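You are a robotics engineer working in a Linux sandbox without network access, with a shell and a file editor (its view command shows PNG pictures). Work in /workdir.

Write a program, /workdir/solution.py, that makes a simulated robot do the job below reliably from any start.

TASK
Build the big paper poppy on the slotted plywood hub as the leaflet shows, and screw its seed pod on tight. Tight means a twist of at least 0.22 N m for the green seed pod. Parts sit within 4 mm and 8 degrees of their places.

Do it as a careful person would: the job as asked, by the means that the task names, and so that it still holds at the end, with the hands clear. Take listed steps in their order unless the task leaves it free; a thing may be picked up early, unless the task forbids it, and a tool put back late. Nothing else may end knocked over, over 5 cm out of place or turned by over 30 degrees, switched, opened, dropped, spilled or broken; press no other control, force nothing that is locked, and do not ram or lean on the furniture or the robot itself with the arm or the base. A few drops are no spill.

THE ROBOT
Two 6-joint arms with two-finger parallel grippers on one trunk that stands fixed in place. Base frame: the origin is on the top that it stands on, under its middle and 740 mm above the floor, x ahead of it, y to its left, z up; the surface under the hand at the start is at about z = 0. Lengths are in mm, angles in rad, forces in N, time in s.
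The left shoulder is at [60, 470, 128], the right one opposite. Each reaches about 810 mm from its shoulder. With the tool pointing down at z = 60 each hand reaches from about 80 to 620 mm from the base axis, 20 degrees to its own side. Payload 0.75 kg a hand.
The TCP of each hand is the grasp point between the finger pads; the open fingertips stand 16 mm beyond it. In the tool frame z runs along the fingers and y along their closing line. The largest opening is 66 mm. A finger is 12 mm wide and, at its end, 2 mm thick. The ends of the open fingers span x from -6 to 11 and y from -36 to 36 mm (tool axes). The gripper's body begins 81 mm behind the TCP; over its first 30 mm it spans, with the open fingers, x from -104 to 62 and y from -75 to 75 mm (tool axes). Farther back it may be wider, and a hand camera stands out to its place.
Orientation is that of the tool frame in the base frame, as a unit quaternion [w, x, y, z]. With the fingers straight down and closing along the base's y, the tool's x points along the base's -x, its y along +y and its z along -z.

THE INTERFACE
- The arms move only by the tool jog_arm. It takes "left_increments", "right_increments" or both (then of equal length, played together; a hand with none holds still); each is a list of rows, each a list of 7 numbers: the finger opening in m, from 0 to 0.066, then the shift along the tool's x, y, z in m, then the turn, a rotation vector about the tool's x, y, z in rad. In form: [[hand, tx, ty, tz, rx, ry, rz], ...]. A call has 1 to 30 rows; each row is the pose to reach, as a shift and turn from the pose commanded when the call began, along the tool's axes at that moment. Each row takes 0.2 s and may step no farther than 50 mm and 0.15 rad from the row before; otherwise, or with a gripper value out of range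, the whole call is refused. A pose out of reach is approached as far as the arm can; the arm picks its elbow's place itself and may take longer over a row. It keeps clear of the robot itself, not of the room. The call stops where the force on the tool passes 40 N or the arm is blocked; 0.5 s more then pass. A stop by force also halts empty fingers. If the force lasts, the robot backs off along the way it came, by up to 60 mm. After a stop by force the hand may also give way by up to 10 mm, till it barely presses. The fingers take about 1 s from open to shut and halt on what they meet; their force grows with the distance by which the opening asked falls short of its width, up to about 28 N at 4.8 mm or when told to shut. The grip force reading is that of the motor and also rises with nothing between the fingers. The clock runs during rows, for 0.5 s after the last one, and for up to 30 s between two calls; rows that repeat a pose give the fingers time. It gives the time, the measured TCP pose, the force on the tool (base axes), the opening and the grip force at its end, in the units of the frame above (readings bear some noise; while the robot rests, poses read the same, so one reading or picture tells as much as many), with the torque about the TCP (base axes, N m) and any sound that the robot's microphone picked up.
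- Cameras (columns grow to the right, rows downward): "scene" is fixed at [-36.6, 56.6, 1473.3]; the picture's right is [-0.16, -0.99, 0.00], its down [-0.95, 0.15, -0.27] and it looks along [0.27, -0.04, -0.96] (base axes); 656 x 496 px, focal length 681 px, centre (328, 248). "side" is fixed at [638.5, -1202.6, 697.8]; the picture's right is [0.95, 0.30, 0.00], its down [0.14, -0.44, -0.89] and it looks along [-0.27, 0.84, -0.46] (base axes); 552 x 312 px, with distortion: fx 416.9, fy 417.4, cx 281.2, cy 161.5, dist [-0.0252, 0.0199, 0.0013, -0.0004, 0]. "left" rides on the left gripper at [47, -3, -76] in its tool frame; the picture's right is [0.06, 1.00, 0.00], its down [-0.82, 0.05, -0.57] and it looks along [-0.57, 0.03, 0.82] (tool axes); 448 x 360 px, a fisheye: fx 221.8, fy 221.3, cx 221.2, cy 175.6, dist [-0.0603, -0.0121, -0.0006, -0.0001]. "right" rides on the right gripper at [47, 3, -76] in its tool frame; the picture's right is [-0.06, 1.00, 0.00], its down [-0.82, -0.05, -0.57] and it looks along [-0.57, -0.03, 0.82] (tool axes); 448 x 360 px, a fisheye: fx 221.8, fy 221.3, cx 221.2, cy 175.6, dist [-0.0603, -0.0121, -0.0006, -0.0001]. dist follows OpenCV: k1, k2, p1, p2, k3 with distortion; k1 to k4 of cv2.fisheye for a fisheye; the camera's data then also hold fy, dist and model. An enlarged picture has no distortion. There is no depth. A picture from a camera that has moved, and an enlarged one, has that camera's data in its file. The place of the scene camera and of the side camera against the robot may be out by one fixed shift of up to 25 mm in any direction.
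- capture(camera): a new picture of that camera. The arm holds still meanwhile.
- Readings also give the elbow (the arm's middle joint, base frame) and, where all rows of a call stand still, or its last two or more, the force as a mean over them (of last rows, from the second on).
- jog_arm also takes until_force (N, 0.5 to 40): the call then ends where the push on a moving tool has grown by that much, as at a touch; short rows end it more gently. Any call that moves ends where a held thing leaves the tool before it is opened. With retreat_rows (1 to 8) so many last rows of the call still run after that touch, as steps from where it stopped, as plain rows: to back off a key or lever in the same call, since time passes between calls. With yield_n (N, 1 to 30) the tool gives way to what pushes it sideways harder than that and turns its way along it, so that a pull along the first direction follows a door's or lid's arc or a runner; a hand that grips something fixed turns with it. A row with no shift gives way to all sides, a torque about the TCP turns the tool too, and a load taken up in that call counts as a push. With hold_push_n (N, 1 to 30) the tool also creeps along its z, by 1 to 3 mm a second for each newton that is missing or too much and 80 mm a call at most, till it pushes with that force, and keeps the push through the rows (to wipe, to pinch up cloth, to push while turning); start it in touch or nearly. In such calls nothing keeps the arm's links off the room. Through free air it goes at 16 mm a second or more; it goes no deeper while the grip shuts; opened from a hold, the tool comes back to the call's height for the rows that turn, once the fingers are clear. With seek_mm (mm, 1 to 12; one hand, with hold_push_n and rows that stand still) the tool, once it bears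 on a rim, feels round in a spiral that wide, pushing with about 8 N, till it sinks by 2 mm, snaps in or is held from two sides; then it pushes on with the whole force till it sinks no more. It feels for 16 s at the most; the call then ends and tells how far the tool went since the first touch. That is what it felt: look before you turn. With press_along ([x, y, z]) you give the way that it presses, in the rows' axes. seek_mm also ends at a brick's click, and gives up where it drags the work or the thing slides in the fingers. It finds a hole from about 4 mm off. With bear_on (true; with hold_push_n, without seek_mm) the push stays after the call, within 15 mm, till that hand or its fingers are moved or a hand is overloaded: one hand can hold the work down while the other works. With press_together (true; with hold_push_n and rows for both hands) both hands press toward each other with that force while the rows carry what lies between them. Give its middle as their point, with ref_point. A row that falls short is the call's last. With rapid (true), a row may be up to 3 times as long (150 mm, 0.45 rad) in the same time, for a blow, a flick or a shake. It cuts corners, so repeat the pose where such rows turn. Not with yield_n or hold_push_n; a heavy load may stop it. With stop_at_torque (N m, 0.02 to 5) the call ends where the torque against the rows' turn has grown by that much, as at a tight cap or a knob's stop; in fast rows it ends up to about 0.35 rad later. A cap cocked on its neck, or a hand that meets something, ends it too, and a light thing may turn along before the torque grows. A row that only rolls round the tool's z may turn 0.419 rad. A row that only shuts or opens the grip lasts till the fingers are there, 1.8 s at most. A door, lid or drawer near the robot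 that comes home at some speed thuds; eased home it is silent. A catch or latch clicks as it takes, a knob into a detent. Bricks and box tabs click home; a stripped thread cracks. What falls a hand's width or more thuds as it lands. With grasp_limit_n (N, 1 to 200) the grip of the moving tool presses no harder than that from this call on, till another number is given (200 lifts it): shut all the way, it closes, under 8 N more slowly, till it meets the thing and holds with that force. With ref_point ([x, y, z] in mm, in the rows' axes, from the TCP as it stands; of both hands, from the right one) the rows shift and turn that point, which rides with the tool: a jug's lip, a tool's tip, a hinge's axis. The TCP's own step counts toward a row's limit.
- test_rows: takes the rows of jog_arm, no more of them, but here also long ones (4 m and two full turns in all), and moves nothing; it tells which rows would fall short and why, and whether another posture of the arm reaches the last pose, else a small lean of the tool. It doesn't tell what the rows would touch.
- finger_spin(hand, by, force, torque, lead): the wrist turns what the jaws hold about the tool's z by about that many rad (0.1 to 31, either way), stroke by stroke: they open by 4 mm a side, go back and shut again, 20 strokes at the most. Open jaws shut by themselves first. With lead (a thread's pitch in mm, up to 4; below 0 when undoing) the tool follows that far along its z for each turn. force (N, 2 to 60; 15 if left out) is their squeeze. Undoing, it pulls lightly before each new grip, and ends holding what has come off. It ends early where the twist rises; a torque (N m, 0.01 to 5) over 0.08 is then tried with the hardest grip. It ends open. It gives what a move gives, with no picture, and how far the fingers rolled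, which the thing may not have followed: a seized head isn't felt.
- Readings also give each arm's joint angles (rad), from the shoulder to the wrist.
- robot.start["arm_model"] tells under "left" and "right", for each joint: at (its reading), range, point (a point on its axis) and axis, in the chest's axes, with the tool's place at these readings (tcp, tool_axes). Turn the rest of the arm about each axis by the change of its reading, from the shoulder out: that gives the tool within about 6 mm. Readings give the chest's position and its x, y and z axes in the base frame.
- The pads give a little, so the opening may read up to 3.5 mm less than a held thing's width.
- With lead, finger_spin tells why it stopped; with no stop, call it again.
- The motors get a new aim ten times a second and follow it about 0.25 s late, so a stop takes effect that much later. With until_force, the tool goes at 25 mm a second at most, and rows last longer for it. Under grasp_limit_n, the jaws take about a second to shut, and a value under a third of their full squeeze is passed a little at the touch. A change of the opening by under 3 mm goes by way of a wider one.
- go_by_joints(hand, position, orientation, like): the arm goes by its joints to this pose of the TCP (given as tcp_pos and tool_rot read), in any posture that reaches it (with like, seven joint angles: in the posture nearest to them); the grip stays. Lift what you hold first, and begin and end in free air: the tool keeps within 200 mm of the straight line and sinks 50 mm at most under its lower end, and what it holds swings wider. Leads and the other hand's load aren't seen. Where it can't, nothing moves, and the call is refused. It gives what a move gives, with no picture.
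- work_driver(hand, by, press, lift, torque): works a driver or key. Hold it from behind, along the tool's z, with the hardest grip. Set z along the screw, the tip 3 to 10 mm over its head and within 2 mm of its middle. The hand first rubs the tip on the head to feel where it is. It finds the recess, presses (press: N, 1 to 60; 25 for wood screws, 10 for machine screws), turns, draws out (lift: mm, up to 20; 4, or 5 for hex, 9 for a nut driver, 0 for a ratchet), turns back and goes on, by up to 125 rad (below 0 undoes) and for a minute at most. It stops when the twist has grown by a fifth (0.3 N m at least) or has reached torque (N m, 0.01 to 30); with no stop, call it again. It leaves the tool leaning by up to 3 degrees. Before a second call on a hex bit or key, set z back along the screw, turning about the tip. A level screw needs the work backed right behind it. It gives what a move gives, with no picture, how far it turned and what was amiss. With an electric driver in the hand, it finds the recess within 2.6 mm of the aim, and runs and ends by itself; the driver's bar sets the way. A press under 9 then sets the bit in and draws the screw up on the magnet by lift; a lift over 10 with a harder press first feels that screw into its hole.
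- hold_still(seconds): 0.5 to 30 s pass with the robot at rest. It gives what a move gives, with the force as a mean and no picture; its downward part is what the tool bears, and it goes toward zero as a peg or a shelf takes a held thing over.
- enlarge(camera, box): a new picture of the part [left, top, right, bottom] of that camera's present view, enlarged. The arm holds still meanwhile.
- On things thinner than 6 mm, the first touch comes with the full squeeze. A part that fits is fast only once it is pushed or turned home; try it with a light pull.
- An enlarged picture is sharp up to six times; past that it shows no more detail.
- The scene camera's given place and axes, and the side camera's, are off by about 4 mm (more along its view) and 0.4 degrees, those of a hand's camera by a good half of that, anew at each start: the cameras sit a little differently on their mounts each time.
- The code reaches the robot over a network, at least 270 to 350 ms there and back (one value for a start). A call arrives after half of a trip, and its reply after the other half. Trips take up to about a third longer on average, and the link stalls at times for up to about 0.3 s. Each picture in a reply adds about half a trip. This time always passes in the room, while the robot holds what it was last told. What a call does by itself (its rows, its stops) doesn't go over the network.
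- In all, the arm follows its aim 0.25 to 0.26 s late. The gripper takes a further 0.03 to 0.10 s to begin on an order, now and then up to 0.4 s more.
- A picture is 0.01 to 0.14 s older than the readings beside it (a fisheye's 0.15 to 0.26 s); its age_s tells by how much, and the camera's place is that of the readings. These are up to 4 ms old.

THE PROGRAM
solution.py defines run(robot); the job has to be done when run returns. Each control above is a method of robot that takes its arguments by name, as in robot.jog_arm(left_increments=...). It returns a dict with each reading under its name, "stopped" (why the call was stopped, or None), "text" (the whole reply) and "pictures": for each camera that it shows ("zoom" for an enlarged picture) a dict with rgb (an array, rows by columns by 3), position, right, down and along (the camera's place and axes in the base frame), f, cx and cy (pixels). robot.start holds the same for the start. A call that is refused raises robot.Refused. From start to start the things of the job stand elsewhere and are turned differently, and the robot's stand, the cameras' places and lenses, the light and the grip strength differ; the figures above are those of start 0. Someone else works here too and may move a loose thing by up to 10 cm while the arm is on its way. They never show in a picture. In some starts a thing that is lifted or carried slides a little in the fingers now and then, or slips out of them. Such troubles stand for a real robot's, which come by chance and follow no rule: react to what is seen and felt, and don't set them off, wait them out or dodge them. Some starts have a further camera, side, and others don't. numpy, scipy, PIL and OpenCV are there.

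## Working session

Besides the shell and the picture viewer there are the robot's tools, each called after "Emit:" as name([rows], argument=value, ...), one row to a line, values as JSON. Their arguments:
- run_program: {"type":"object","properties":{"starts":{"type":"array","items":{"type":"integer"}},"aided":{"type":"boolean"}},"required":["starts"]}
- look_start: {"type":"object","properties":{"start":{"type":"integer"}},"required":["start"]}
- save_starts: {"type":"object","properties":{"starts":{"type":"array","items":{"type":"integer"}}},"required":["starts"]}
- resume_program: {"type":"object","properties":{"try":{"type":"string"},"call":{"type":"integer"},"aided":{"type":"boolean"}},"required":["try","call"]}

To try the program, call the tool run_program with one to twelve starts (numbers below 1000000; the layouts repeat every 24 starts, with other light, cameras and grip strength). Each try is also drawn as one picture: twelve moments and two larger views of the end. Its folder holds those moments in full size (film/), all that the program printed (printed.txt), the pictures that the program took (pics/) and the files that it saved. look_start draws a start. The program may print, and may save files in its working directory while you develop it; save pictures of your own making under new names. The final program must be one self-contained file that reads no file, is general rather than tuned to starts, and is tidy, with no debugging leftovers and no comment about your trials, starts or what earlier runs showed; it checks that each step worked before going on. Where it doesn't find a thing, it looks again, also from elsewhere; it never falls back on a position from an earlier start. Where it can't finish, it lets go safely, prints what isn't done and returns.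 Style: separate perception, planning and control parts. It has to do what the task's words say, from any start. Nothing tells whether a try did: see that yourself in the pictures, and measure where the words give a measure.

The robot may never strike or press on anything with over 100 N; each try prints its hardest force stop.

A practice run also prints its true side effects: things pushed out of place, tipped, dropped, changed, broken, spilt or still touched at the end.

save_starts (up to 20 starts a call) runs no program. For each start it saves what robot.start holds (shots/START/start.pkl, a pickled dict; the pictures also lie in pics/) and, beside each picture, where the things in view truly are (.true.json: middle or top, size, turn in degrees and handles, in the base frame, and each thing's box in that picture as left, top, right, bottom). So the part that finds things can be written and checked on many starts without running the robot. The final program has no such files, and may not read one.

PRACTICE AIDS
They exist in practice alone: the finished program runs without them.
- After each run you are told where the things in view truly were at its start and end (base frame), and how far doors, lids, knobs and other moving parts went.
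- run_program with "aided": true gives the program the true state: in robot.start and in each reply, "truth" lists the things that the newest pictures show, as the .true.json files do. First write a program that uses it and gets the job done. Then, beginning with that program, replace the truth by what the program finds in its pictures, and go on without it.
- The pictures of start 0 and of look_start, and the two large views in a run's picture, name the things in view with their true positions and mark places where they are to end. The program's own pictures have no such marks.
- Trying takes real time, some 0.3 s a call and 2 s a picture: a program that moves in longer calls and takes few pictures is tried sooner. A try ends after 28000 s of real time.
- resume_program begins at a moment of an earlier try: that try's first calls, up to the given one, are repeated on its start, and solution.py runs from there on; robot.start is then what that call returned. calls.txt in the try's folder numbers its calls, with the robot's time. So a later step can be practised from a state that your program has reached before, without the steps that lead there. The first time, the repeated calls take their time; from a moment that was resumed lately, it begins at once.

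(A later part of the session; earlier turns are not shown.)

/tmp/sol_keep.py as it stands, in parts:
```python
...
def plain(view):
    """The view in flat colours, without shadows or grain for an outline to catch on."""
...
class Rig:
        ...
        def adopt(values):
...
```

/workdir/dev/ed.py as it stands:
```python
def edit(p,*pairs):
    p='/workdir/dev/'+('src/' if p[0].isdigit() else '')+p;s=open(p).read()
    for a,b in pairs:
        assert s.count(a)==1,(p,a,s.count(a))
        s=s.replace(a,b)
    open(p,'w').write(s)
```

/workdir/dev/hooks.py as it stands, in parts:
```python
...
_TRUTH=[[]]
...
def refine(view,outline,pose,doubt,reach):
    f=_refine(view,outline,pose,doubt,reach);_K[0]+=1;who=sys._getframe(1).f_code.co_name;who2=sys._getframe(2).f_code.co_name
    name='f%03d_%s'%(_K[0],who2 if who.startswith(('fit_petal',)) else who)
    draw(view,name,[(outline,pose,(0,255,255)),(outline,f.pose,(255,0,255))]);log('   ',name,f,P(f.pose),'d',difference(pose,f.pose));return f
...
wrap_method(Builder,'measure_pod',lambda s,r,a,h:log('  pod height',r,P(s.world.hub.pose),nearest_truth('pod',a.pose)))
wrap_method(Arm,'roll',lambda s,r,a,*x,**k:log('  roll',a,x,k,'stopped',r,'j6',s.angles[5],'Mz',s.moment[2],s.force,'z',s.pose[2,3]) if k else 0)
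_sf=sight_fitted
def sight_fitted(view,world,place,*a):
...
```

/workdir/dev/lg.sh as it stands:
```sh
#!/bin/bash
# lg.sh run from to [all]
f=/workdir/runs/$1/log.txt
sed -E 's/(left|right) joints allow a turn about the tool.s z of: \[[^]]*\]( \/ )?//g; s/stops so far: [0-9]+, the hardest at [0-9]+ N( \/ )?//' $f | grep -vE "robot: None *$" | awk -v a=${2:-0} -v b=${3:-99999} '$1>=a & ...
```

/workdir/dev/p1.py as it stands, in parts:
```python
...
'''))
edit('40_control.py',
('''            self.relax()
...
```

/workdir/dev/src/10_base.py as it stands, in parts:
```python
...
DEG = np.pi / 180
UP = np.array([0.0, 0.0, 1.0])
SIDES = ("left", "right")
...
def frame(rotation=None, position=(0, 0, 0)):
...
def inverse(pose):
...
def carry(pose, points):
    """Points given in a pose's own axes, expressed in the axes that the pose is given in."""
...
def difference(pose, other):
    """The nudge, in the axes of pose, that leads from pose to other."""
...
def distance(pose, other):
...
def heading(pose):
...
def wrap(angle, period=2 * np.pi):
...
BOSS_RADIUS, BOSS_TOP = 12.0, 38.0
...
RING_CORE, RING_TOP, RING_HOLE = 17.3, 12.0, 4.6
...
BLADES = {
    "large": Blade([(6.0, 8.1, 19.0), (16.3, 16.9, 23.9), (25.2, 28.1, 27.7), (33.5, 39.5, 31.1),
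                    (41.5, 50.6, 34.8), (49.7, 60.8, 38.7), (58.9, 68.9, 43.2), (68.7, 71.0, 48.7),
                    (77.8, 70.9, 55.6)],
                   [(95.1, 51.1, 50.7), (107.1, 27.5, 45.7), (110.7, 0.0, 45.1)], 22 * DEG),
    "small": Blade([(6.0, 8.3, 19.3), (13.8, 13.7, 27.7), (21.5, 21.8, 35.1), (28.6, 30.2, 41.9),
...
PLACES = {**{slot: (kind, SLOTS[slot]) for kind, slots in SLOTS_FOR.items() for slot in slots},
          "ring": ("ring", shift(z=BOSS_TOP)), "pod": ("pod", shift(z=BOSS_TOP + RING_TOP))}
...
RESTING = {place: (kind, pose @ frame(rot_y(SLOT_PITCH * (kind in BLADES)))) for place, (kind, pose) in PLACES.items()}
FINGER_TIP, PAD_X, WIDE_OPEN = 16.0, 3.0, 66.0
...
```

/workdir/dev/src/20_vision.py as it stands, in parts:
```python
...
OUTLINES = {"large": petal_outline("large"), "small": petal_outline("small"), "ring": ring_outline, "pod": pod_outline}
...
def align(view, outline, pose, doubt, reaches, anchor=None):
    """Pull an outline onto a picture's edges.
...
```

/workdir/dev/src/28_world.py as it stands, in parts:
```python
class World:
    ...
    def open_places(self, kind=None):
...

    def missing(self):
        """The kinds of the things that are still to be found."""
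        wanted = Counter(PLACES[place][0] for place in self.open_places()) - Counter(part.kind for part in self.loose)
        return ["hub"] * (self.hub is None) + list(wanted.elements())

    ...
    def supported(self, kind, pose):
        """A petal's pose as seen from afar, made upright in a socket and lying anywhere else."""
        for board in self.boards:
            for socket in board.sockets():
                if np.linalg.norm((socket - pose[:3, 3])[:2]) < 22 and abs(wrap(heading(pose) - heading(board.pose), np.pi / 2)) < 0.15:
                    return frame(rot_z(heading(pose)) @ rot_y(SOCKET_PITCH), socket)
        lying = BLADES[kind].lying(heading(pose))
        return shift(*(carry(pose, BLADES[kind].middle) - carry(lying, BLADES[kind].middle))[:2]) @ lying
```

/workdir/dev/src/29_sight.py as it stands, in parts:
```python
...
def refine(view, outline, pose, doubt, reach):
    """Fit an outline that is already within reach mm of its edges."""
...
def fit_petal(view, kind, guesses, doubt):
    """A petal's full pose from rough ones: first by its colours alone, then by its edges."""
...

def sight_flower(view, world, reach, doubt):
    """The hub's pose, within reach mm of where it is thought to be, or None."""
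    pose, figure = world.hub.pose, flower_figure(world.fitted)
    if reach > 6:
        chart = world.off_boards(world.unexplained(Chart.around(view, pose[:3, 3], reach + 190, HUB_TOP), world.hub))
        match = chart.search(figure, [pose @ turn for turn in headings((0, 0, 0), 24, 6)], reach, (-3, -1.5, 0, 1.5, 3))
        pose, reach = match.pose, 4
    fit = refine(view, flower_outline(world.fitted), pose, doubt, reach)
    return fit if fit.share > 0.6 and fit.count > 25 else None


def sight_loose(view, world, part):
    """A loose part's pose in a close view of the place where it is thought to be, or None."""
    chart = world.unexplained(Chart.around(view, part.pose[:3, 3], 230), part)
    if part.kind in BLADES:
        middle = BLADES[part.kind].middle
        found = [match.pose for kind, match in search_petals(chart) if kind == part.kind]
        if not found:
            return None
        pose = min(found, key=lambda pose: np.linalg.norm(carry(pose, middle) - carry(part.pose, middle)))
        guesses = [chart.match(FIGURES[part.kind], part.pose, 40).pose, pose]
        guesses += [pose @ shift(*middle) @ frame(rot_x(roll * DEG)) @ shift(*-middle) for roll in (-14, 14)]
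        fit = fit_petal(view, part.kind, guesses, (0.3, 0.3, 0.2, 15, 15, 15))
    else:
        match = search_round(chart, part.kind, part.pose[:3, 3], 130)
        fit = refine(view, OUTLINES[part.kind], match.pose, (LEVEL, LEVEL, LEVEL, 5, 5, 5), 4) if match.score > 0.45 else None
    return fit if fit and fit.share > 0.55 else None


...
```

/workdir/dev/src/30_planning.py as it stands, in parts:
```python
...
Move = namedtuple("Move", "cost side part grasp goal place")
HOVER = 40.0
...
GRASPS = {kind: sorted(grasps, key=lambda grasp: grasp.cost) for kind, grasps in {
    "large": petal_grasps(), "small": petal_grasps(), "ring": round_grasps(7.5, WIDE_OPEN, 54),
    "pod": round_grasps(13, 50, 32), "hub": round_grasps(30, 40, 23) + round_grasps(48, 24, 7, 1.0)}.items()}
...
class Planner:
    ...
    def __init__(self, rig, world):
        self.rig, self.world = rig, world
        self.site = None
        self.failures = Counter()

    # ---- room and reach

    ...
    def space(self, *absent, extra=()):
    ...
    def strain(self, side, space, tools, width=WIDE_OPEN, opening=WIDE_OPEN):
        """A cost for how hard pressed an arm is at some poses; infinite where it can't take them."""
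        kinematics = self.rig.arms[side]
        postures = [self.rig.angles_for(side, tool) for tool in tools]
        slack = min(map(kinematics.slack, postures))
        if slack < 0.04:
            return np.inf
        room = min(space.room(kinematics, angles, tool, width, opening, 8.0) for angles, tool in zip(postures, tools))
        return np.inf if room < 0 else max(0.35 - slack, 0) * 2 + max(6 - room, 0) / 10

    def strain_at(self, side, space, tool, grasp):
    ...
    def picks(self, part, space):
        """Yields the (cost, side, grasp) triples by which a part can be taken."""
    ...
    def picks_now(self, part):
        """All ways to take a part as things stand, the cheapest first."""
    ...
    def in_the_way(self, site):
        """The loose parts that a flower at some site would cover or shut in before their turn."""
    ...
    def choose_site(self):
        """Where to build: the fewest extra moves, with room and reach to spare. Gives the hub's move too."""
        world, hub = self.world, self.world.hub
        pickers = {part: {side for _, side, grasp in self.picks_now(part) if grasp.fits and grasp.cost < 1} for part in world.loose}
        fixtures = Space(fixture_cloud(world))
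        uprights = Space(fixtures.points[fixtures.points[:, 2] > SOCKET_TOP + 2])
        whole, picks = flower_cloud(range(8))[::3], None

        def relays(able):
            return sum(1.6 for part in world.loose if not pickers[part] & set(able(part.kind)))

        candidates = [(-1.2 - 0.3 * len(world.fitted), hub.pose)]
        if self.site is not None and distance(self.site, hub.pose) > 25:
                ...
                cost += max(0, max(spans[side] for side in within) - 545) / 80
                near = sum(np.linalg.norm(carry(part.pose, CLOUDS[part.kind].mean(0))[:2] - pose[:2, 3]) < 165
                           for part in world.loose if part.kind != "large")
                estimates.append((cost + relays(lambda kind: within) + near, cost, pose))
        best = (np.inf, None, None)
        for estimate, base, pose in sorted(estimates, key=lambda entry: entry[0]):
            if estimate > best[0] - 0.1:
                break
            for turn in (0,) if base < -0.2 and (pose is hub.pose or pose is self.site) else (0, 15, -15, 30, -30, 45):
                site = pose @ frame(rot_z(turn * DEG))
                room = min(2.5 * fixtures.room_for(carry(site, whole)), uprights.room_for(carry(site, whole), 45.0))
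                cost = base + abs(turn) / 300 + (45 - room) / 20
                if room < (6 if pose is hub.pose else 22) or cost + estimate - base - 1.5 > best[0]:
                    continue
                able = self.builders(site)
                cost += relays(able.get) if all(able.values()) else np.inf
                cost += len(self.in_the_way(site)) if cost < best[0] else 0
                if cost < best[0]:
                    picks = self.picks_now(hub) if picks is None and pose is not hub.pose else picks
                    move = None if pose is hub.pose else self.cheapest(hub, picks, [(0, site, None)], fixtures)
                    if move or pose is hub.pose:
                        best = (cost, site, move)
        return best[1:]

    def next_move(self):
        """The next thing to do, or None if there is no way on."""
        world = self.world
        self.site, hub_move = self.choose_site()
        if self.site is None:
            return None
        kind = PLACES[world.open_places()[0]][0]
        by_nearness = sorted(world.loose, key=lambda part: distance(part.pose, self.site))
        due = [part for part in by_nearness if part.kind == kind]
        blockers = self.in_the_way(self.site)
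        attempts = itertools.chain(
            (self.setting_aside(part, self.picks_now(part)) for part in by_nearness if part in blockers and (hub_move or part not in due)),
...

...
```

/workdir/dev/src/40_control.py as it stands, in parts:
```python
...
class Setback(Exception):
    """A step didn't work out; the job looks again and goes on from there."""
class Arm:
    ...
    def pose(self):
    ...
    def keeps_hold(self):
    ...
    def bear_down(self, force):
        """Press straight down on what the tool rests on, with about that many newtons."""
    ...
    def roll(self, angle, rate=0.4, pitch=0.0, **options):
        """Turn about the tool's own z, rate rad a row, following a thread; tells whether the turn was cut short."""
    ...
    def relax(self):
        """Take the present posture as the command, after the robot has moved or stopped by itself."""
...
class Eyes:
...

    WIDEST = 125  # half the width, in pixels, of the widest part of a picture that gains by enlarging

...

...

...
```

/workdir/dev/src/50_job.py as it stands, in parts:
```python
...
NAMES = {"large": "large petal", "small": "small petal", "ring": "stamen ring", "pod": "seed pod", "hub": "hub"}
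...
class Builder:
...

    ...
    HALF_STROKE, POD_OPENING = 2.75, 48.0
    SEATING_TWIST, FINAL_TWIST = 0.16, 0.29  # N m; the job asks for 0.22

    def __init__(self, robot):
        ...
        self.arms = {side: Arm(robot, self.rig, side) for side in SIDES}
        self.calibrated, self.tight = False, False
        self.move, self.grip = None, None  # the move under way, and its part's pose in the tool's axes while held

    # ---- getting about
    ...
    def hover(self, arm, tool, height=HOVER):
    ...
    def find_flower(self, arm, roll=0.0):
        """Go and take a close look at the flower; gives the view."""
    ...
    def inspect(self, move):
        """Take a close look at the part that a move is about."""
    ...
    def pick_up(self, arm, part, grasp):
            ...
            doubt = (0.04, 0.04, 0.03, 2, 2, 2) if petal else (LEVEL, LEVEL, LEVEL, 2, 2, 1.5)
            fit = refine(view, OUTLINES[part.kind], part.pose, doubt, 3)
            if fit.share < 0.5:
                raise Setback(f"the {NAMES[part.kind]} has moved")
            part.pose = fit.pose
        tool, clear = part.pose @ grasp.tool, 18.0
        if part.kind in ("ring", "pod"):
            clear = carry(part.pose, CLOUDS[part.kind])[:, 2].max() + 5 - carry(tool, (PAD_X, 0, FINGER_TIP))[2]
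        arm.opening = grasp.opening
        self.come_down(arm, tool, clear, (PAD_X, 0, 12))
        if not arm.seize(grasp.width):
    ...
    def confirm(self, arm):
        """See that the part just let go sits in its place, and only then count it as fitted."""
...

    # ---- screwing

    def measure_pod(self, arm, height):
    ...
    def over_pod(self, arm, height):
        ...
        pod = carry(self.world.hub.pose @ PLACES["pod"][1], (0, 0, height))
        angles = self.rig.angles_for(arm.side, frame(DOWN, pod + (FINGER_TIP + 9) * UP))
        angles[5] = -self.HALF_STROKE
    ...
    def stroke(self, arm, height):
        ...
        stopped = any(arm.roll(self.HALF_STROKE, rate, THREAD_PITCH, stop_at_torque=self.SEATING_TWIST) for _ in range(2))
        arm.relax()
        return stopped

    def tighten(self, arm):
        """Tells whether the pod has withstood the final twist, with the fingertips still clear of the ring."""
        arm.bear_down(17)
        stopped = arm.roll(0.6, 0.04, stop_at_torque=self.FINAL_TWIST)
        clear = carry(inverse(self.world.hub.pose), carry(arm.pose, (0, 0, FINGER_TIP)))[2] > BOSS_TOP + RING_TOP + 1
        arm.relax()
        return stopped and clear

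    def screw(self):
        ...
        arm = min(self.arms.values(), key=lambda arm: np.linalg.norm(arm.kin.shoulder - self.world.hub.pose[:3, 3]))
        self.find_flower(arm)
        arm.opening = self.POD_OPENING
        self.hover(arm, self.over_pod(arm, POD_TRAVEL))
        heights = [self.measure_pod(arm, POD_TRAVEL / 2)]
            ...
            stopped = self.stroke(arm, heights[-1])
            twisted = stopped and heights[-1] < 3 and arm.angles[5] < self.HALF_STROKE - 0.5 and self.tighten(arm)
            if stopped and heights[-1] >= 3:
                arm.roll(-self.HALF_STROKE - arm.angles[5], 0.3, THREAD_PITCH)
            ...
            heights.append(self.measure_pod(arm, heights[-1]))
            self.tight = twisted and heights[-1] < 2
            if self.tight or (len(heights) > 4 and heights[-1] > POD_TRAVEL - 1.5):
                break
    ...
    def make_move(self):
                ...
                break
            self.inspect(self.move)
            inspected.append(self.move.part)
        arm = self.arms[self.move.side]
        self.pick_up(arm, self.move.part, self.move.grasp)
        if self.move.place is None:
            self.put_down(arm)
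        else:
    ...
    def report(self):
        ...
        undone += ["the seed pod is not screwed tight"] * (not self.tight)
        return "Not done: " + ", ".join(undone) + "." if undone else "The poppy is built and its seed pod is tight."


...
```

```bash
cd /workdir/dev; cat > p2.py <<'E'
from ed import edit
edit('40_control.py',('WIDEST = 125','WIDEST = 115'))
edit('29_sight.py',
('''def sight_flower(view''','''def fit_supported(view, kind, pose):
    """A petal's pose, given a rough one and that it rests on the table, in a socket or in a slot."""
    axes = np.kron(np.eye(2), pose[:3, :3])

    def prior(level, turn, sideways):
        return axes.T @ np.diag(1 / np.square([level, level, turn, sideways, sideways, 2.0])) @ axes
    rough = align(plain(view), OUTLINES[kind], pose, prior(0.01, 0.15, 10), (14, 11, 8, 6, 4, 3, 2, 2))
    return refine(view, OUTLINES[kind], rough.pose, prior(0.025, 0.05, 4), 3)


def sight_flower(view'''),
('''        fit = fit_petal(view, part.kind, guesses, (0.3, 0.3, 0.2, 15, 15, 15))
''','''        free = fit_petal(view, part.kind, guesses, (0.3, 0.3, 0.2, 15, 15, 15))
        fits = [fit_supported(view, part.kind, world.supported(part.kind, rough)) for rough in (pose, free.pose)]
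        fit = max(fits + [free], key=lambda fit: fit.count * fit.share * (0.9 if fit is free else 1))
'''))
edit('28_world.py',
('''        """A petal's pose as seen from afar, made upright in a socket and lying anywhere else."""
''','''        """A petal's rough pose, made upright in a slot or a socket and lying anywhere else."""
        for slot in self.open_places(kind) * (self.hub is not None):
            seat = self.hub.pose @ RESTING[slot][1]
            if distance(seat, pose) < 20 and abs(wrap(heading(pose) - heading(seat))) < 0.15:
                return seat
'''),
('''    def missing(self):''','''    def place_of(self, part):
        """The open place that a part counted as loose has in fact gone into, if any."""
        for place in self.open_places(part.kind):
            miss = difference(self.hub.pose @ RESTING[place][1], part.pose)
            if np.linalg.norm(miss[:3]) < 7 * DEG and np.linalg.norm(miss[3:5]) < 4 and miss[5] < 12 and part.kind in BLADES:
                return place
        return None

    def missing(self):'''))
edit('30_planning.py',
('''        self.failures = Counter()
''','''        self.failures = Counter()
        self.daring = 0.0  # how many mm of the margins round the hand may be given up
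'''),
('''        return np.inf if room < 0 else''','''        return np.inf if room < -self.daring else'''),
('''        pickers = {part: {side for _, side, grasp in self.picks_now(part) if grasp.fits and grasp.cost < 1} for part in world.loose}
''','''        ways = {part: self.picks_now(part) for part in world.loose}
        pickers = {part: {side for _, side, grasp in ways[part] if grasp.fits and grasp.cost < 1} for part in world.loose}
        shut_in = [part for part in world.loose if not ways[part] and any(self.picks(part, self.space(part, hub)))]
'''),
('''            for turn in (0,) if base < -0.2 and (pose is hub.pose or pose is self.site) else (0, 15, -15, 30, -30, 45):''',
'''            for turn in (0,) if pose is hub.pose or pose is self.site else (0, 15, -15, 30, -30, 45):'''),
('''                cost += len(self.in_the_way(site)) if cost < best[0] else 0
''','''                if cost < best[0]:
                    cost += sum(12 if part in shut_in else 1 for part in self.in_the_way(site))
'''),
('''    def next_move(self):
        """The next thing to do, or None if there is no way on."""
        world = self.world
''','''    def next_move(self):
        """The next thing to do, with the widest margins that leave a way on; None if there is none."""
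        for self.daring in (0.0, 3.0, 7.0):
            move = self.best_move()
            if move:
                return move
        return None

    def best_move(self):
        world = self.world
'''))
edit('50_job.py',
('''    SEATING_TWIST, FINAL_TWIST = 0.16, 0.29  # N m; the job asks for 0.22
''','''    SEATING_TWIST, FINAL_TWIST = 0.16, 0.28  # N m; the job asks for 0.22
'''),
('''        self.calibrated, self.tight = False, False
''','''        self.calibrated, self.tight = False, False
        self.twist, self.idle_twists = 0.0, [0.1]  # what the pod has borne, and the readings while it ran free
'''),
('''            fit = refine(view, OUTLINES[part.kind], part.pose, doubt, 3)
            if fit.share < 0.5:
                raise Setback(f"the {NAMES[part.kind]} has moved")
            part.pose = fit.pose
''','''            fit = refine(view, OUTLINES[part.kind], part.pose, doubt, 3)
            if fit.share < 0.75:
                anew = sight_loose(view, self.world, part)
                fit = anew if anew and anew.share > fit.share + 0.05 else fit
            change = difference(part.pose, fit.pose) if petal else np.r_[0, 0, 0, fit.pose[:3, 3] - part.pose[:3, 3]]
            part.pose = fit.pose if petal else frame(part.pose[:3, :3], fit.pose[:3, 3])
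            if fit.share < 0.6 or np.linalg.norm(change[:3]) > 12 * DEG or np.linalg.norm(change[3:]) > 15:
                raise Setback(f"the {NAMES[part.kind]} has moved")
'''),
('''pod + (FINGER_TIP + 9) * UP''','''pod + (FINGER_TIP + 13) * UP'''),
('''        arm.relax()
        return stopped

    def tighten(self, arm):
        """Tells whether the pod has withstood the final twist, with the fingertips still clear of the ring."""
        arm.bear_down(17)
        stopped = arm.roll(0.6, 0.04, stop_at_torque=self.FINAL_TWIST)
        clear = carry(inverse(self.world.hub.pose), carry(arm.pose, (0, 0, FINGER_TIP)))[2] > BOSS_TOP + RING_TOP + 1
        arm.relax()
        return stopped and clear
''','''        self.idle_twists += [abs(arm.moment[2])] * (not stopped)
        arm.relax()
        return stopped

    def tighten(self, arm):
        """Twist the seated pod, bearing on it harder each time that the hub gives way first."""
        for force in (12, 14, 16, 18, 21, 24):
            arm.bear_down(force)
            arm.roll(0.16, 0.03)
            twist = abs(arm.moment[2]) - np.percentile(self.idle_twists, 75)
            tips = carry(inverse(self.world.hub.pose @ PLACES["pod"][1]), carry(arm.pose, (0, 0, FINGER_TIP)))
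            if tips[2] < 2 or not arm.keeps_hold():
                break
            self.twist = max(self.twist, twist)
            if self.twist >= self.FINAL_TWIST:
                break
        arm.relax()
'''),
('''            twisted = stopped and heights[-1] < 3 and arm.angles[5] < self.HALF_STROKE - 0.5 and self.tighten(arm)
''','''            if stopped and heights[-1] < 3 and arm.angles[5] < self.HALF_STROKE - 0.7:
                self.tighten(arm)
'''),
('''            self.tight = twisted and heights[-1] < 2
''','''            self.tight = self.twist >= self.FINAL_TWIST and heights[-1] < 2
'''),
('''        self.find_flower(arm)
        arm.opening = self.POD_OPENING
''','''        self.twist = 0.0
        self.find_flower(arm)
        arm.opening = self.POD_OPENING
'''),
('''        arm = self.arms[self.move.side]
        self.pick_up(arm, self.move.part, self.move.grasp)
        if self.move.place is None:
''','''        arm = self.arms[self.move.side]
        self.pick_up(arm, self.move.part, self.move.grasp)
        if self.move.place is None:
'''),
('''            self.inspect(self.move)
            inspected.append(self.move.part)
''','''            self.inspect(self.move)
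            inspected.append(self.move.part)
            if self.world.place_of(self.move.part) is not None:
                self.adopt(self.move.part)
                return
'''),
('''    # ---- screwing
''','''    def adopt(self, part):
        """Take over a petal that is found standing in a slot."""
        place = self.world.place_of(part)
        goal, grasp = self.world.hub.pose @ PLACES[place][1], GRASPS[part.kind][0]
        side = min(SIDES, key=lambda side: self.planner.strain_at(side, self.planner.space(part), goal @ grasp.tool, grasp))
        self.move = Move(0.0, side, part, grasp, goal, place)
        self.hover(self.arms[side], goal @ grasp.tool, HOVER + 5)
        self.confirm(self.arms[side])
        self.move = None

    # ---- screwing
'''),
('''        return "Not done: " + ", ".join(undone) + "." if undone else "The poppy is built and its seed pod is tight."
''','''        if undone:
            return "Not done: " + ", ".join(undone) + "."
        return f"The poppy is built, and its seed pod has borne a twist of {self.twist:.2f} N m."
'''))
edit('hooks.py',
("""'z',s.pose[2,3]) if k else 0)""","""'z',s.pose[2,3]) if k or abs(a)<.3 else 0)"""),
('''_sf=sight_fitted''','''_sl=sight_loose
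def dump(name,*things):
    class Pk(pickle.Pickler):
        def persistent_id(s,o): return o.__name__ if isinstance(o,type) and globals().get(o.__name__) is o and o.__name__ not in('Counter','Rotation') else None
    with open(name,'wb') as f: Pk(f).dump(things)
def sight_loose(view,world,part):
    v=copy.copy(view);v.rgb=v.rgb.astype(np.float16);dump('loose%03d.pkl'%_K[0],v,world,part,_TRUTH[0])
    return _sl(view,world,part)
_sf=sight_fitted'''),
("who.startswith(('fit_petal',))","who.startswith(('fit_petal','fit_supp'))"))
E
python3 p2.py && ./build.sh dbg.py hooks.py && (time python3 study.py 0 3 7 10 12) 2>&1 | tail -12
```

```text
2360 ../solution.py
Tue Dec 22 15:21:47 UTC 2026
0 13 t2/8 l:s>(138,147)0.4 r:p>(193,-265)0.1 r:h>(215,-47)0.1 L2 L6 L4 L0 L1 R5(1.7) R7 R3 Lr Rp
3 12 t2/7 l:r>(77,128)0.2 r:h>(215,-66)0.1 L6 L4(1.7) L2 L0 R5(1.2) R3 R1(1.3) R7 Lr Rp
7 13 t4/8 l:r>(193,285)0.2 l:h>(272,47)0.1 L2 L4 r:s>(177,-147)0.9 L0 L6(1.4) R3 R7 R5 R1 Lr Rp
10 12 t4/7 r:s>(155,-162)0.4 l:h>(234,47)0.1 L6 L4 L2 L0 R5 R7 R3 R1(1.2) Lr Lp
12 15 t1/9 l:s>(99,226)0.9 r:s>(116,-162)0.4 l:r>(463,88)0.2 l:h>(215,66)0.1 L4 L6 L2 L0 L7 R3 R1 r:s>(116,-162)0.6 R5 Lr Rp

real	0m40.352s
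user	0m40.201s
sys	0m0.113s
```

Emit:
run_program(starts=[0,1,2,3,4,5,6,7], aided=true)

```text
start 0: the program ran to its end; ended at 1080 s after 502 calls; force stops 0; side effects: none; picture: runs/026_start0/film.png
truly, at the start (base frame, mm): slotted plywood hub middle [425.0, -102.0, 30.0], turned 90.0 degrees; large red petal middle [220.0, 317.0, 36.0], turned 104.0 degrees; large red petal middle [519.0, 356.0, 8.0], turned 90.0 degrees; large red petal middle [255.0, 175.0, 36.0], turned 104.0 degrees; large red petal middle [439.0, 183.0, 22.0], turned -162.0 degrees; small orange petal middle [271.0, -9.0, 9.0], turned -7.0 degrees; small orange petal middle [478.0, -261.0, 9.0], turned -78.0 degrees; small orange petal middle [50.0, -302.0, 9.0], turned -123.0 degrees; small orange petal middle [515.0, -406.0, 9.0], turned -104.0 degrees; black stamen ring middle [440.0, 27.0, 6.0], turned 145.0 degrees; green seed pod middle [180.0, -105.0, 15.0], turned -108.0 degrees; large petal board middle [334.0, 214.0, 14.0], turned -76.0 degrees; small petal board middle [354.0, -304.0, 14.0], turned -90.0 degrees; leaflet middle [682.0, 4.0, 133.0], turned -92.0 degrees
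truly, at the end (base frame, mm): slotted plywood hub middle [222.0, -53.0, 30.0], turned 136.0 degrees; large red petal middle [296.0, 23.0, 30.0], turned 46.0 degrees; large red petal middle [146.0, 20.0, 30.0], turned 136.0 degrees; large red petal middle [149.0, -129.0, 30.0], turned -134.0 degrees; large red petal middle [299.0, -127.0, 30.0], turned -44.0 degrees; small orange petal middle [295.0, -52.0, 47.0], turned 1.0 degrees; small orange petal middle [221.0, 20.0, 47.0], turned 91.0 degrees; small orange petal middle [50.0, -302.0, 9.0], turned -123.0 degrees; small orange petal middle [149.0, -53.0, 47.0], turned -179.0 degrees; black stamen ring middle [440.0, 27.0, 6.0], turned 145.0 degrees; green seed pod middle [177.0, -267.0, 15.0], turned -107.0 degrees
611 Setback: the right arm can't reach there.
812 Setback: the right arm can't reach there.
848 Setback: the right arm can't reach there.
885 Setback: the right arm can't reach there.
924 Setback: the right arm can't reach there.
958 Setback: the right arm can't reach there.
993 Setback: the right arm can't reach there.
1029 Setback: the right arm can't reach there.
1066 Setback: the right arm can't reach there.
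1079 Not done: 1 x small petal not fitted, 1 x stamen ring not fitted, 1 x seed pod not fitted, the seed pod is not screwed tight.

start 1: the program ran to its end; ended at 1438 s after 708 calls; force stops 0; side effects: none; picture: runs/026_start1/film.png
truly, at the start (base frame, mm): slotted plywood hub middle [301.0, -71.0, 30.0], turned -94.0 degrees; large red petal middle [236.0, 356.0, 14.0], turned -69.0 degrees; large red petal middle [470.0, 410.0, 8.0], turned 18.0 degrees; large red petal middle [285.0, 194.0, 36.0], turned 90.0 degrees; large red petal middle [481.0, 105.0, 20.0], turned 151.0 degrees; small orange petal middle [229.0, -281.0, 15.0], turned -43.0 degrees; small orange petal middle [507.0, -54.0, 9.0], turned 113.0 degrees; small orange petal middle [285.0, -414.0, 53.0], turned -90.0 degrees; small orange petal middle [460.0, -476.0, 9.0], turned 41.0 degrees; black stamen ring middle [101.0, -31.0, 6.0], turned 11.0 degrees; green seed pod middle [140.0, -152.0, 15.0], turned -105.0 degrees; large petal board middle [371.0, 213.0, 14.0], turned -90.0 degrees; small petal board middle [354.0, -304.0, 14.0], turned -90.0 degrees; leaflet middle [702.0, -70.0, 133.0], turned -91.0 degrees
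truly, at the end (base frame, mm): slotted plywood hub middle [274.0, -21.0, 30.0], turned -120.0 degrees; large red petal middle [221.0, -113.0, 30.0], turned -120.0 degrees; large red petal middle [182.0, 32.0, 30.0], turned 150.0 degrees; large red petal middle [366.0, -73.0, 30.0], turned -30.0 degrees; large red petal middle [326.0, 71.0, 30.0], turned 60.0 degrees; small orange petal middle [255.0, 49.0, 49.0], turned 105.0 degrees; small orange petal middle [343.0, -2.0, 49.0], turned 15.0 degrees; small orange petal middle [292.0, -90.0, 49.0], turned -75.0 degrees; small orange petal middle [204.0, -39.0, 49.0], turned -165.0 degrees; black stamen ring middle [274.0, -21.0, 44.0], turned -144.0 degrees; green seed pod middle [274.0, -21.0, 65.0], turned 27.0 degrees
955 Setback: the seed pod isn't on the stud.
1061 Setback: the seed pod isn't on the stud.
1118 Setback: the seed pod isn't on the stud.
1178 Setback: the seed pod isn't on the stud.
1238 Setback: the seed pod isn't on the stud.
1299 Setback: the seed pod isn't on the stud.
1360 Setback: the seed pod isn't on the stud.
1438 The poppy is built, and its seed pod has borne a twist of 0.48 N m.

start 2: the program ran to its end; ended at 1138 s after 553 calls; force stops 0; side effects: none; picture: runs/026_start2/film.png
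truly, at the start (base frame, mm): slotted plywood hub middle [360.0, 73.0, 30.0], turned -99.0 degrees; large red petal middle [269.0, 499.0, 8.0], turned 179.0 degrees; large red petal middle [434.0, 496.0, 8.0], turned -96.0 degrees; large red petal middle [285.0, 294.0, 36.0], turned 90.0 degrees; large red petal middle [457.0, 294.0, 36.0], turned 90.0 degrees; small orange petal middle [123.0, 89.0, 9.0], turned -140.0 degrees; small orange petal middle [458.0, -148.0, 26.0], turned -173.0 degrees; small orange petal middle [339.0, -445.0, 9.0], turned -121.0 degrees; small orange petal middle [156.0, -270.0, 9.0], turned -126.0 degrees; black stamen ring middle [149.0, 320.0, 6.0], turned -33.0 degrees; green seed pod middle [502.0, -4.0, 15.0], turned -96.0 degrees; large petal board middle [371.0, 313.0, 14.0], turned -90.0 degrees; small petal board middle [407.0, -211.0, 14.0], turned -84.0 degrees; leaflet middle [683.0, 13.0, 133.0], turned -82.0 degrees
truly, at the end (base frame, mm): slotted plywood hub middle [227.0, -39.0, 30.0], turned -97.0 degrees; large red petal middle [332.0, -53.0, 30.0], turned -7.0 degrees; large red petal middle [214.0, -144.0, 30.0], turned -97.0 degrees; large red petal middle [241.0, 66.0, 30.0], turned 83.0 degrees; large red petal middle [122.0, -26.0, 30.0], turned 173.0 degrees; small orange petal middle [170.0, -83.0, 49.0], turned -143.0 degrees; small orange petal middle [271.0, -96.0, 49.0], turned -53.0 degrees; small orange petal middle [284.0, 4.0, 49.0], turned 37.0 degrees; small orange petal middle [184.0, 18.0, 49.0], turned 127.0 degrees; black stamen ring middle [227.0, -39.0, 44.0], turned -162.0 degrees; green seed pod middle [227.0, -39.0, 65.0], turned 124.0 degrees
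1137 The poppy is built, and its seed pod has borne a twist of 0.36 N m.

start 3: the program ran to its end; ended at 1211 s after 611 calls; force stops 0; side effects: none; picture: runs/026_start3/film.png
truly, at the start (base frame, mm): slotted plywood hub middle [475.0, -131.0, 30.0], turned -84.0 degrees; large red petal middle [187.0, 322.0, 8.0], turned 117.0 degrees; large red petal middle [502.0, 375.0, 8.0], turned 128.0 degrees; large red petal middle [318.0, 93.0, 36.0], turned 93.0 degrees; large red petal middle [490.0, 101.0, 36.0], turned 93.0 degrees; small orange petal middle [109.0, -281.0, 9.0], turned 116.0 degrees; small orange petal middle [492.0, -309.0, 12.0], turned -69.0 degrees; small orange petal middle [212.0, -565.0, 9.0], turned 108.0 degrees; small orange petal middle [565.0, -495.0, 9.0], turned 116.0 degrees; black stamen ring middle [153.0, 101.0, 6.0], turned 172.0 degrees; green seed pod middle [342.0, -181.0, 15.0], turned 166.0 degrees; small petal board middle [381.0, -383.0, 14.0], turned -104.0 degrees; large petal board middle [403.0, 116.0, 14.0], turned -87.0 degrees; leaflet middle [696.0, -151.0, 133.0], turned -89.0 degrees; notebook middle [690.0, -720.0, 7.0], turned -82.0 degrees
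truly, at the end (base frame, mm): slotted plywood hub middle [197.0, 26.0, 30.0], turned -39.0 degrees; large red petal middle [263.0, 109.0, 30.0], turned 51.0 degrees; large red petal middle [131.0, -57.0, 30.0], turned -129.0 degrees; large red petal middle [115.0, 92.0, 30.0], turned 141.0 degrees; large red petal middle [280.0, -40.0, 30.0], turned -39.0 degrees; small orange petal middle [270.0, 34.0, 47.0], turned 6.0 degrees; small orange petal middle [124.0, 20.0, 47.0], turned -174.0 degrees; small orange petal middle [210.0, -570.0, 9.0], turned 96.0 degrees; small orange petal middle [205.0, -47.0, 47.0], turned -84.0 degrees; black stamen ring middle [214.0, -186.0, 6.0], turned 171.0 degrees; green seed pod middle [342.0, -181.0, 15.0], turned 166.0 degrees
511 Setback: the large petal doesn't sit right.
708 Setback: the right arm can't reach there.
829 Setback: the small petal can't be fitted as it sits in the fingers.
880 Setback: the right arm can't reach there.
917 Setback: the small petal can't be fitted as it sits in the fingers.
964 Setback: the right arm can't reach there.
1001 Setback: the small petal can't be fitted as it sits in the fingers.
1062 Setback: the small petal can't be fitted as it sits in the fingers.
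1119 Setback: the small petal can't be fitted as it sits in the fingers.
1178 Setback: the small petal can't be fitted as it sits in the fingers.
1210 Not done: 1 x small petal not fitted, 1 x stamen ring not fitted, 1 x seed pod not fitted, the seed pod is not screwed tight.

start 4: the program ran to its end; ended at 416 s after 147 calls; force stops 0; side effects: none; picture: runs/026_start4/film.png
truly, at the start (base frame, mm): slotted plywood hub middle [347.0, 2.0, 30.0], turned -90.0 degrees; large red petal middle [285.0, 305.0, 20.0], turned 57.0 degrees; large red petal middle [586.0, 476.0, 8.0], turned 143.0 degrees; large red petal middle [163.0, -14.0, 8.0], turned -36.0 degrees; large red petal middle [493.0, 217.0, 18.0], turned -167.0 degrees; small orange petal middle [446.0, -159.0, 12.0], turned -52.0 degrees; small orange petal middle [474.0, -35.0, 9.0], turned -180.0 degrees; small orange petal middle [294.0, -371.0, 11.0], turned 30.0 degrees; small orange petal middle [466.0, -433.0, 9.0], turned 144.0 degrees; black stamen ring middle [511.0, 69.0, 6.0], turned -162.0 degrees; green seed pod middle [221.0, -214.0, 15.0], turned -157.0 degrees; small petal board middle [354.0, -254.0, 14.0], turned -90.0 degrees; large petal board middle [408.0, 253.0, 14.0], turned -88.0 degrees; leaflet middle [704.0, -14.0, 133.0], turned -93.0 degrees
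truly, at the end (base frame, mm): slotted plywood hub middle [237.0, -8.0, 30.0], turned -90.0 degrees; large red petal middle [285.0, 305.0, 20.0], turned 57.0 degrees; large red petal middle [586.0, 476.0, 8.0], turned 143.0 degrees; large red petal middle [62.0, 161.0, 8.0], turned 140.0 degrees; large red petal middle [493.0, 217.0, 18.0], turned -167.0 degrees; small orange petal middle [446.0, -159.0, 12.0], turned -52.0 degrees; small orange petal middle [474.0, -35.0, 9.0], turned -180.0 degrees; small orange petal middle [294.0, -371.0, 11.0], turned 30.0 degrees; small orange petal middle [466.0, -433.0, 9.0], turned 144.0 degrees; black stamen ring middle [511.0, 69.0, 6.0], turned -162.0 degrees; green seed pod middle [221.0, -214.0, 15.0], turned -157.0 degrees
226 Setback: a large petal isn't where it was.
250 Setback: a large petal isn't where it was.
275 Setback: a large petal isn't where it was.
301 Setback: a large petal isn't where it was.
325 Setback: a large petal isn't where it was.
350 Setback: a large petal isn't where it was.
375 Setback: a large petal isn't where it was.
401 Setback: a large petal isn't where it was.
415 Not done: 4 x large petal not fitted, 4 x small petal not fitted, 1 x stamen ring not fitted, 1 x seed pod not fitted, the seed pod is not screwed tight.

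start 5: the program ran to its end; ended at 1086 s after 553 calls; force stops 0; side effects: none; picture: runs/026_start5/film.png
truly, at the start (base frame, mm): slotted plywood hub middle [468.0, -26.0, 30.0], turned -11.0 degrees; large red petal middle [255.0, 377.0, 8.0], turned 108.0 degrees; large red petal middle [455.0, 413.0, 8.0], turned 55.0 degrees; large red petal middle [150.0, 183.0, 8.0], turned -139.0 degrees; large red petal middle [457.0, 194.0, 36.0], turned 90.0 degrees; small orange petal middle [96.0, -247.0, 9.0], turned -67.0 degrees; small orange petal middle [451.0, -210.0, 24.0], turned -109.0 degrees; small orange petal middle [272.0, -473.0, 9.0], turned 45.0 degrees; small orange petal middle [413.0, -510.0, 9.0], turned -82.0 degrees; black stamen ring middle [178.0, 11.0, 6.0], turned 108.0 degrees; green seed pod middle [295.0, 7.0, 15.0], turned -52.0 degrees; large petal board middle [371.0, 213.0, 14.0], turned -90.0 degrees; small petal board middle [367.0, -299.0, 14.0], turned -90.0 degrees; leaflet middle [683.0, 39.0, 133.0], turned -91.0 degrees
truly, at the end (base frame, mm): slotted plywood hub middle [227.0, -33.0, 30.0], turned 8.0 degrees; large red petal middle [122.0, -47.0, 30.0], turned -172.0 degrees; large red petal middle [212.0, 72.0, 30.0], turned 98.0 degrees; large red petal middle [332.0, -19.0, 30.0], turned 8.0 degrees; large red petal middle [241.0, -138.0, 30.0], turned -82.0 degrees; small orange petal middle [170.0, 11.0, 49.0], turned 142.0 degrees; small orange petal middle [270.0, 24.0, 49.0], turned 52.0 degrees; small orange petal middle [183.0, -90.0, 49.0], turned -127.0 degrees; small orange petal middle [283.0, -77.0, 49.0], turned -37.0 degrees; black stamen ring middle [226.0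, -32.0, 44.0], turned -62.0 degrees; green seed pod middle [227.0, -33.0, 65.0], turned 122.0 degrees
1085 The poppy is built, and its seed pod has borne a twist of 0.47 N m.

start 6: the program ran to its end; ended at 1029 s after 530 calls; force stops 0; side effects: none; picture: runs/026_start6/film.png
truly, at the start (base frame, mm): slotted plywood hub middle [407.0, -68.0, 30.0], turned -77.0 degrees; large red petal middle [301.0, 495.0, 8.0], turned -46.0 degrees; large red petal middle [570.0, 367.0, 8.0], turned -87.0 degrees; large red petal middle [252.0, 237.0, 36.0], turned 92.0 degrees; large red petal middle [449.0, 156.0, 18.0], turned 89.0 degrees; small orange petal middle [287.0, -243.0, 53.0], turned -96.0 degrees; small orange petal middle [124.0, -236.0, 9.0], turned -93.0 degrees; small orange petal middle [326.0, -399.0, 9.0], turned 177.0 degrees; small orange petal middle [490.0, -292.0, 9.0], turned -62.0 degrees; black stamen ring middle [165.0, 1.0, 6.0], turned -81.0 degrees; green seed pod middle [263.0, -101.0, 15.0], turned -55.0 degrees; large petal board middle [337.0, 258.0, 14.0], turned -88.0 degrees; small petal board middle [354.0, -268.0, 14.0], turned -96.0 degrees; leaflet middle [646.0, 45.0, 133.0], turned -90.0 degrees
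truly, at the end (base frame, mm): slotted plywood hub middle [342.0, -10.0, 30.0], turned -49.0 degrees; large red petal middle [273.0, 70.0, 30.0], turned 131.0 degrees; large red petal middle [412.0, -90.0, 30.0], turned -49.0 degrees; large red petal middle [262.0, -79.0, 30.0], turned -139.0 degrees; large red petal middle [423.0, 59.0, 30.0], turned 41.0 degrees; small orange petal middle [414.0, -16.0, 49.0], turned -4.0 degrees; small orange petal middle [271.0, -5.0, 49.0], turned 176.0 degrees; small orange petal middle [348.0, 61.0, 49.0], turned 85.0 degrees; small orange petal middle [337.0, -81.0, 49.0], turned -94.0 degrees; black stamen ring middle [342.0, -10.0, 44.0], turned 138.0 degrees; green seed pod middle [342.0, -10.0, 65.0], turned 149.0 degrees
493 Setback: the small petal can't be fitted as it sits in the fingers.
1029 The poppy is built, and its seed pod has borne a twist of 0.49 N m.

start 7: the program ran to its end; ended at 1136 s after 572 calls; force stops 0; side effects: none; picture: runs/026_start7/film.png
truly, at the start (base frame, mm): slotted plywood hub middle [385.0, 59.0, 30.0], turned -174.0 degrees; large red petal middle [297.0, 477.0, 8.0], turned -12.0 degrees; large red petal middle [588.0, 440.0, 8.0], turned -174.0 degrees; large red petal middle [95.0, 219.0, 8.0], turned 167.0 degrees; large red petal middle [466.0, 252.0, 36.0], turned 92.0 degrees; small orange petal middle [123.0, -144.0, 9.0], turned -124.0 degrees; small orange petal middle [472.0, -165.0, 22.0], turned 136.0 degrees; small orange petal middle [270.0, -391.0, 9.0], turned -15.0 degrees; small orange petal middle [432.0, -416.0, 9.0], turned 130.0 degrees; black stamen ring middle [176.0, 12.0, 6.0], turned -5.0 degrees; green seed pod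 middle [516.0, -32.0, 15.0], turned -140.0 degrees; small petal board middle [354.0, -204.0, 14.0], turned -90.0 degrees; large petal board middle [379.0, 269.0, 14.0], turned -88.0 degrees; leaflet middle [686.0, 7.0, 133.0], turned -83.0 degrees
truly, at the end (base frame, mm): slotted plywood hub middle [309.0, 11.0, 30.0], turned -123.0 degrees; large red petal middle [251.0, -77.0, 30.0], turned -123.0 degrees; large red petal middle [397.0, -47.0, 30.0], turned -33.0 degrees; large red petal middle [220.0, 69.0, 30.0], turned 147.0 degrees; large red petal middle [367.0, 100.0, 30.0], turned 57.0 degrees; small orange petal middle [295.0, 81.0, 49.0], turned 101.0 degrees; small orange petal middle [323.0, -59.0, 49.0], turned -79.0 degrees; small orange petal middle [239.0, -3.0, 49.0], turned -168.0 degrees; small orange petal middle [379.0, 25.0, 49.0], turned 11.0 degrees; black stamen ring middle [308.0, 12.0, 44.0], turned -71.0 degrees; green seed pod middle [309.0, 11.0, 65.0], turned 174.0 degrees
1136 The poppy is built, and its seed pod has borne a twist of 0.40 N m.
```

```bash
cd /workdir/dev; ./lg.sh 026_start0 585 615 | tail -12; echo; ./lg.sh 026_start3 680 830 | cut -c1-170| tail -48
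```

```text
 590 SURVEY 10 missing [] hub [218.5 -50.7 1.1 | yaw 44.7 tilt 0.0]
 590 PLAN right small [77.0 -249.3 3.9 | yaw -123.0 tilt 41.0]->3 [190.5 -50.6 5.1 | yaw 179.7 tilt 0.0] cost 1.4 lean 20
 601   inspected [81.3 -251.6 2.2 | yaw -123.9 tilt 41.0] T[83.4 -250.6 3.3 | yaw -123.0 tilt 41.0]
 601 PLAN right small [81.3 -251.6 2.2 | yaw -123.9 tilt 41.0]->3 [190.5 -50.6 5.1 | yaw 179.7 tilt 0.0] cost 1.5 lean 20
 608   close_in [-0.4, 1.0, -0.4]
 608    robot: None right hand out of reach, approached as far as the arm can: row 3 (row 3: the arm would meet the robot's body; short by 4.0 mm and 0.0 rad)
 611 PRINT Setback: the right arm can't reach there.
 613 STEP call 294 fitted ['0', '2', '4', '6', '7']

 681   confirm 3 (1.2 -0.4 -0.6 deg, -0.08 -0.03 1.72 mm) T[171.0 25.8 6.4 | yaw -174.0 tilt 5.0]
 681 STEP call 349 fitted ['0', '2', '3', '4', '6', '7']
 693 SURVEY 11 missing [] hub [200.2 26.6 0.8 | yaw 50.7 tilt 0.0]
 693 PLAN right small [228.9 -633.4 3.9 | yaw 108.0 tilt 41.0]->1 [197.4 54.4 4.8 | yaw 95.7 tilt 0.0] cost 1.2 lean 12
 699   inspected [228.0 -625.7 4.1 | yaw 108.5 tilt 41.2] T[230.9 -623.3 3.3 | yaw 108.0 tilt 41.0]
 699 PLAN right small [228.0 -625.7 4.1 | yaw 108.5 tilt 41.2]->1 [197.4 54.4 4.8 | yaw 95.7 tilt 0.0] cost 1.2 lean 12
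 705    robot: None right hand out of reach, approached as far as the arm can: row 5 (row 5: the arm would meet the robot's body; short by 3.0 mm and 0.0 rad)
 708 PRINT Setback: the right arm can't reach there.
 710 STEP call 361 fitted ['0', '2', '3', '4', '6', '7']
 718 SURVEY 12 missing [] hub [200.2 26.6 0.8 | yaw 50.7 tilt 0.0]
 718 PLAN right small [597.5 -558.5 3.9 | yaw 117.0 tilt 41.0]->5 [203.0 -1.3 4.8 | yaw -84.3 tilt 0.0] cost 1.0 lean 4
 726   inspected [589.9 -554.4 2.8 | yaw 115.6 tilt 40.8] T[591.9 -550.1 3.3 | yaw 116.0 tilt 41.0]
 726 PLAN right small [589.9 -554.4 2.8 | yaw 115.6 tilt 40.8]->5 [203.0 -1.3 4.8 | yaw -84.3 tilt 0.0] cost 1.0 lean 4
 734   close_in [-0.4, -0.6, 0.4]
 736   sink [ 578.2 -530.3   30.8] [0.6 0.  1.4]
 737   gap 14.70 33.20
 748   grip True (-0.3 -4.6 -0.1 deg, 3.36 -0.45 -1.69 mm) T[205.6 -20.7 46.5 | yaw -84.0 tilt 0.0] [205.9 -23.2 44.9 | yaw -84.2 tilt 4.4]
 748   offset [22.9  2.2 39.5] kin [22.8  0.8 40. ]
 748   onward (5, array([203.,  -1.])) grip (-0.3 -4.6 -0.1 deg, 3.36 -0.45 -1.69 mm)
 750   grip True (-1.4 -4.1 -0.1 deg, 1.08 -0.40 -2.82 mm) T[204.2 -18.7 58.6 | yaw -84.0 tilt 4.0] [204.8 -21.7 53.9 | yaw -84.2 tilt 4.5]
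 750   offset [21.4  0.9 48.8] kin [21.1 -0.  49.3]
 750   onward (5, array([203.,  -1.])) grip (-1.4 -4.1 -0.1 deg, 1.08 -0.40 -2.82 mm)
 753   grip True (1.2 2.5 0.1 deg, -0.54 0.29 1.80 mm) T[202.1 -18.1 72.8 | yaw -83.0 tilt 8.0] [204.6 -20.5 69.9 | yaw -84.1 tilt 2.6]
 753   offset [20.1  0.7 64.4] kin [19.7 -0.5 64.5]
 762   close_in [-0.7, 2.8, 0.4] [1.3, -0.4, -1.0] [-0.4, -0.1, 0.3]
 762   offset [ 0.7  1.  20.3] kin [-0.1  0.2 21. ]
 773   close_in [-0.1, -1.2, -0.1] [0.1, 1.7, 1.9] [-1.9, -1.7, -4.0] [0.4, 0.7, 1.2] [1.1, 0.4, 1.2]
 773   offset [ 0.1  2.3 20.9] kin [ 0.   1.  20.9]
 780   close_in [-0.0, -0.8, 0.5] [-0.3, -1.1, -1.0] [0.1, 0.6, -0.6]
 780   offset [-0.5  1.2 19.3] kin [-0.5 -0.  19.4]
 783   sink [-0.5 -0.2 10.5] [-0.6 -0.5  4.3]
 786   bear_down [ 2.2 -2.2  0.1] [0.2 2.6 2.5]
 787   bear_down [ 2.5 -2.4 -2.6] [-0.3  0.1  7.8]
 789   bear_down [ 2.6 -2.4 -2.7] [ 0.2 -0.2 14.5]
 789   let go [ 2.6 -2.4 -2.7] [ 0.2 -0.2 14.5]
 792   confirm 5 (0.8 -0.2 0.1 deg, 0.13 0.18 0.86 mm) T[200.2 -1.7 5.6 | yaw -84.0 tilt 4.0]
 792 STEP call 411 fitted ['0', '2', '3', '4', '5', '6', '7']
 803 SURVEY 13 missing [] hub [199.6 25.5 1.1 | yaw 50.8 tilt 0.0]
 803 PLAN right small [228.7 -625.1 3.7 | yaw 108.2 tilt 41.5]->1 [196.8 53.4 5.1 | yaw 95.8 tilt 0.0] cost 1.6 lean 20
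 810   inspected [228.0 -625.5 3.4 | yaw 107.8 tilt 40.7] T[230.9 -623.3 3.3 | yaw 108.0 tilt 41.0]
 810 PLAN right small [228.0 -625.5 3.4 | yaw 107.8 tilt 40.7]->1 [196.8 53.4 5.1 | yaw 95.8 tilt 0.0] cost 1.6 lean 20
 817   close_in [0.6, 0.3, -0.0]
 819   sink [ 222.  -601.8   35.6] [0.4 0.1 1.6]
 821   gap 15.10 32.80
 829   grip True (-1.1 16.6 -2.0 deg, -4.22 -0.91 -1.28 mm) T[192.8 64.5 33.8 | yaw 95.0 tilt 19.0] [195.9 65.7 35.5 | yaw 94.5 tilt 18.2]
 829   offset [11.5 -1.2 29.5] kin [12.9 -1.3 30.5]
 829   onward (None, array([ 119., -187.])) grip (-1.1 16.6 -2.0 deg, -4.22 -0.91 -1.28 mm)
 829 PRINT Setback: the small petal can't be fitted as it sits in the fingers.
```

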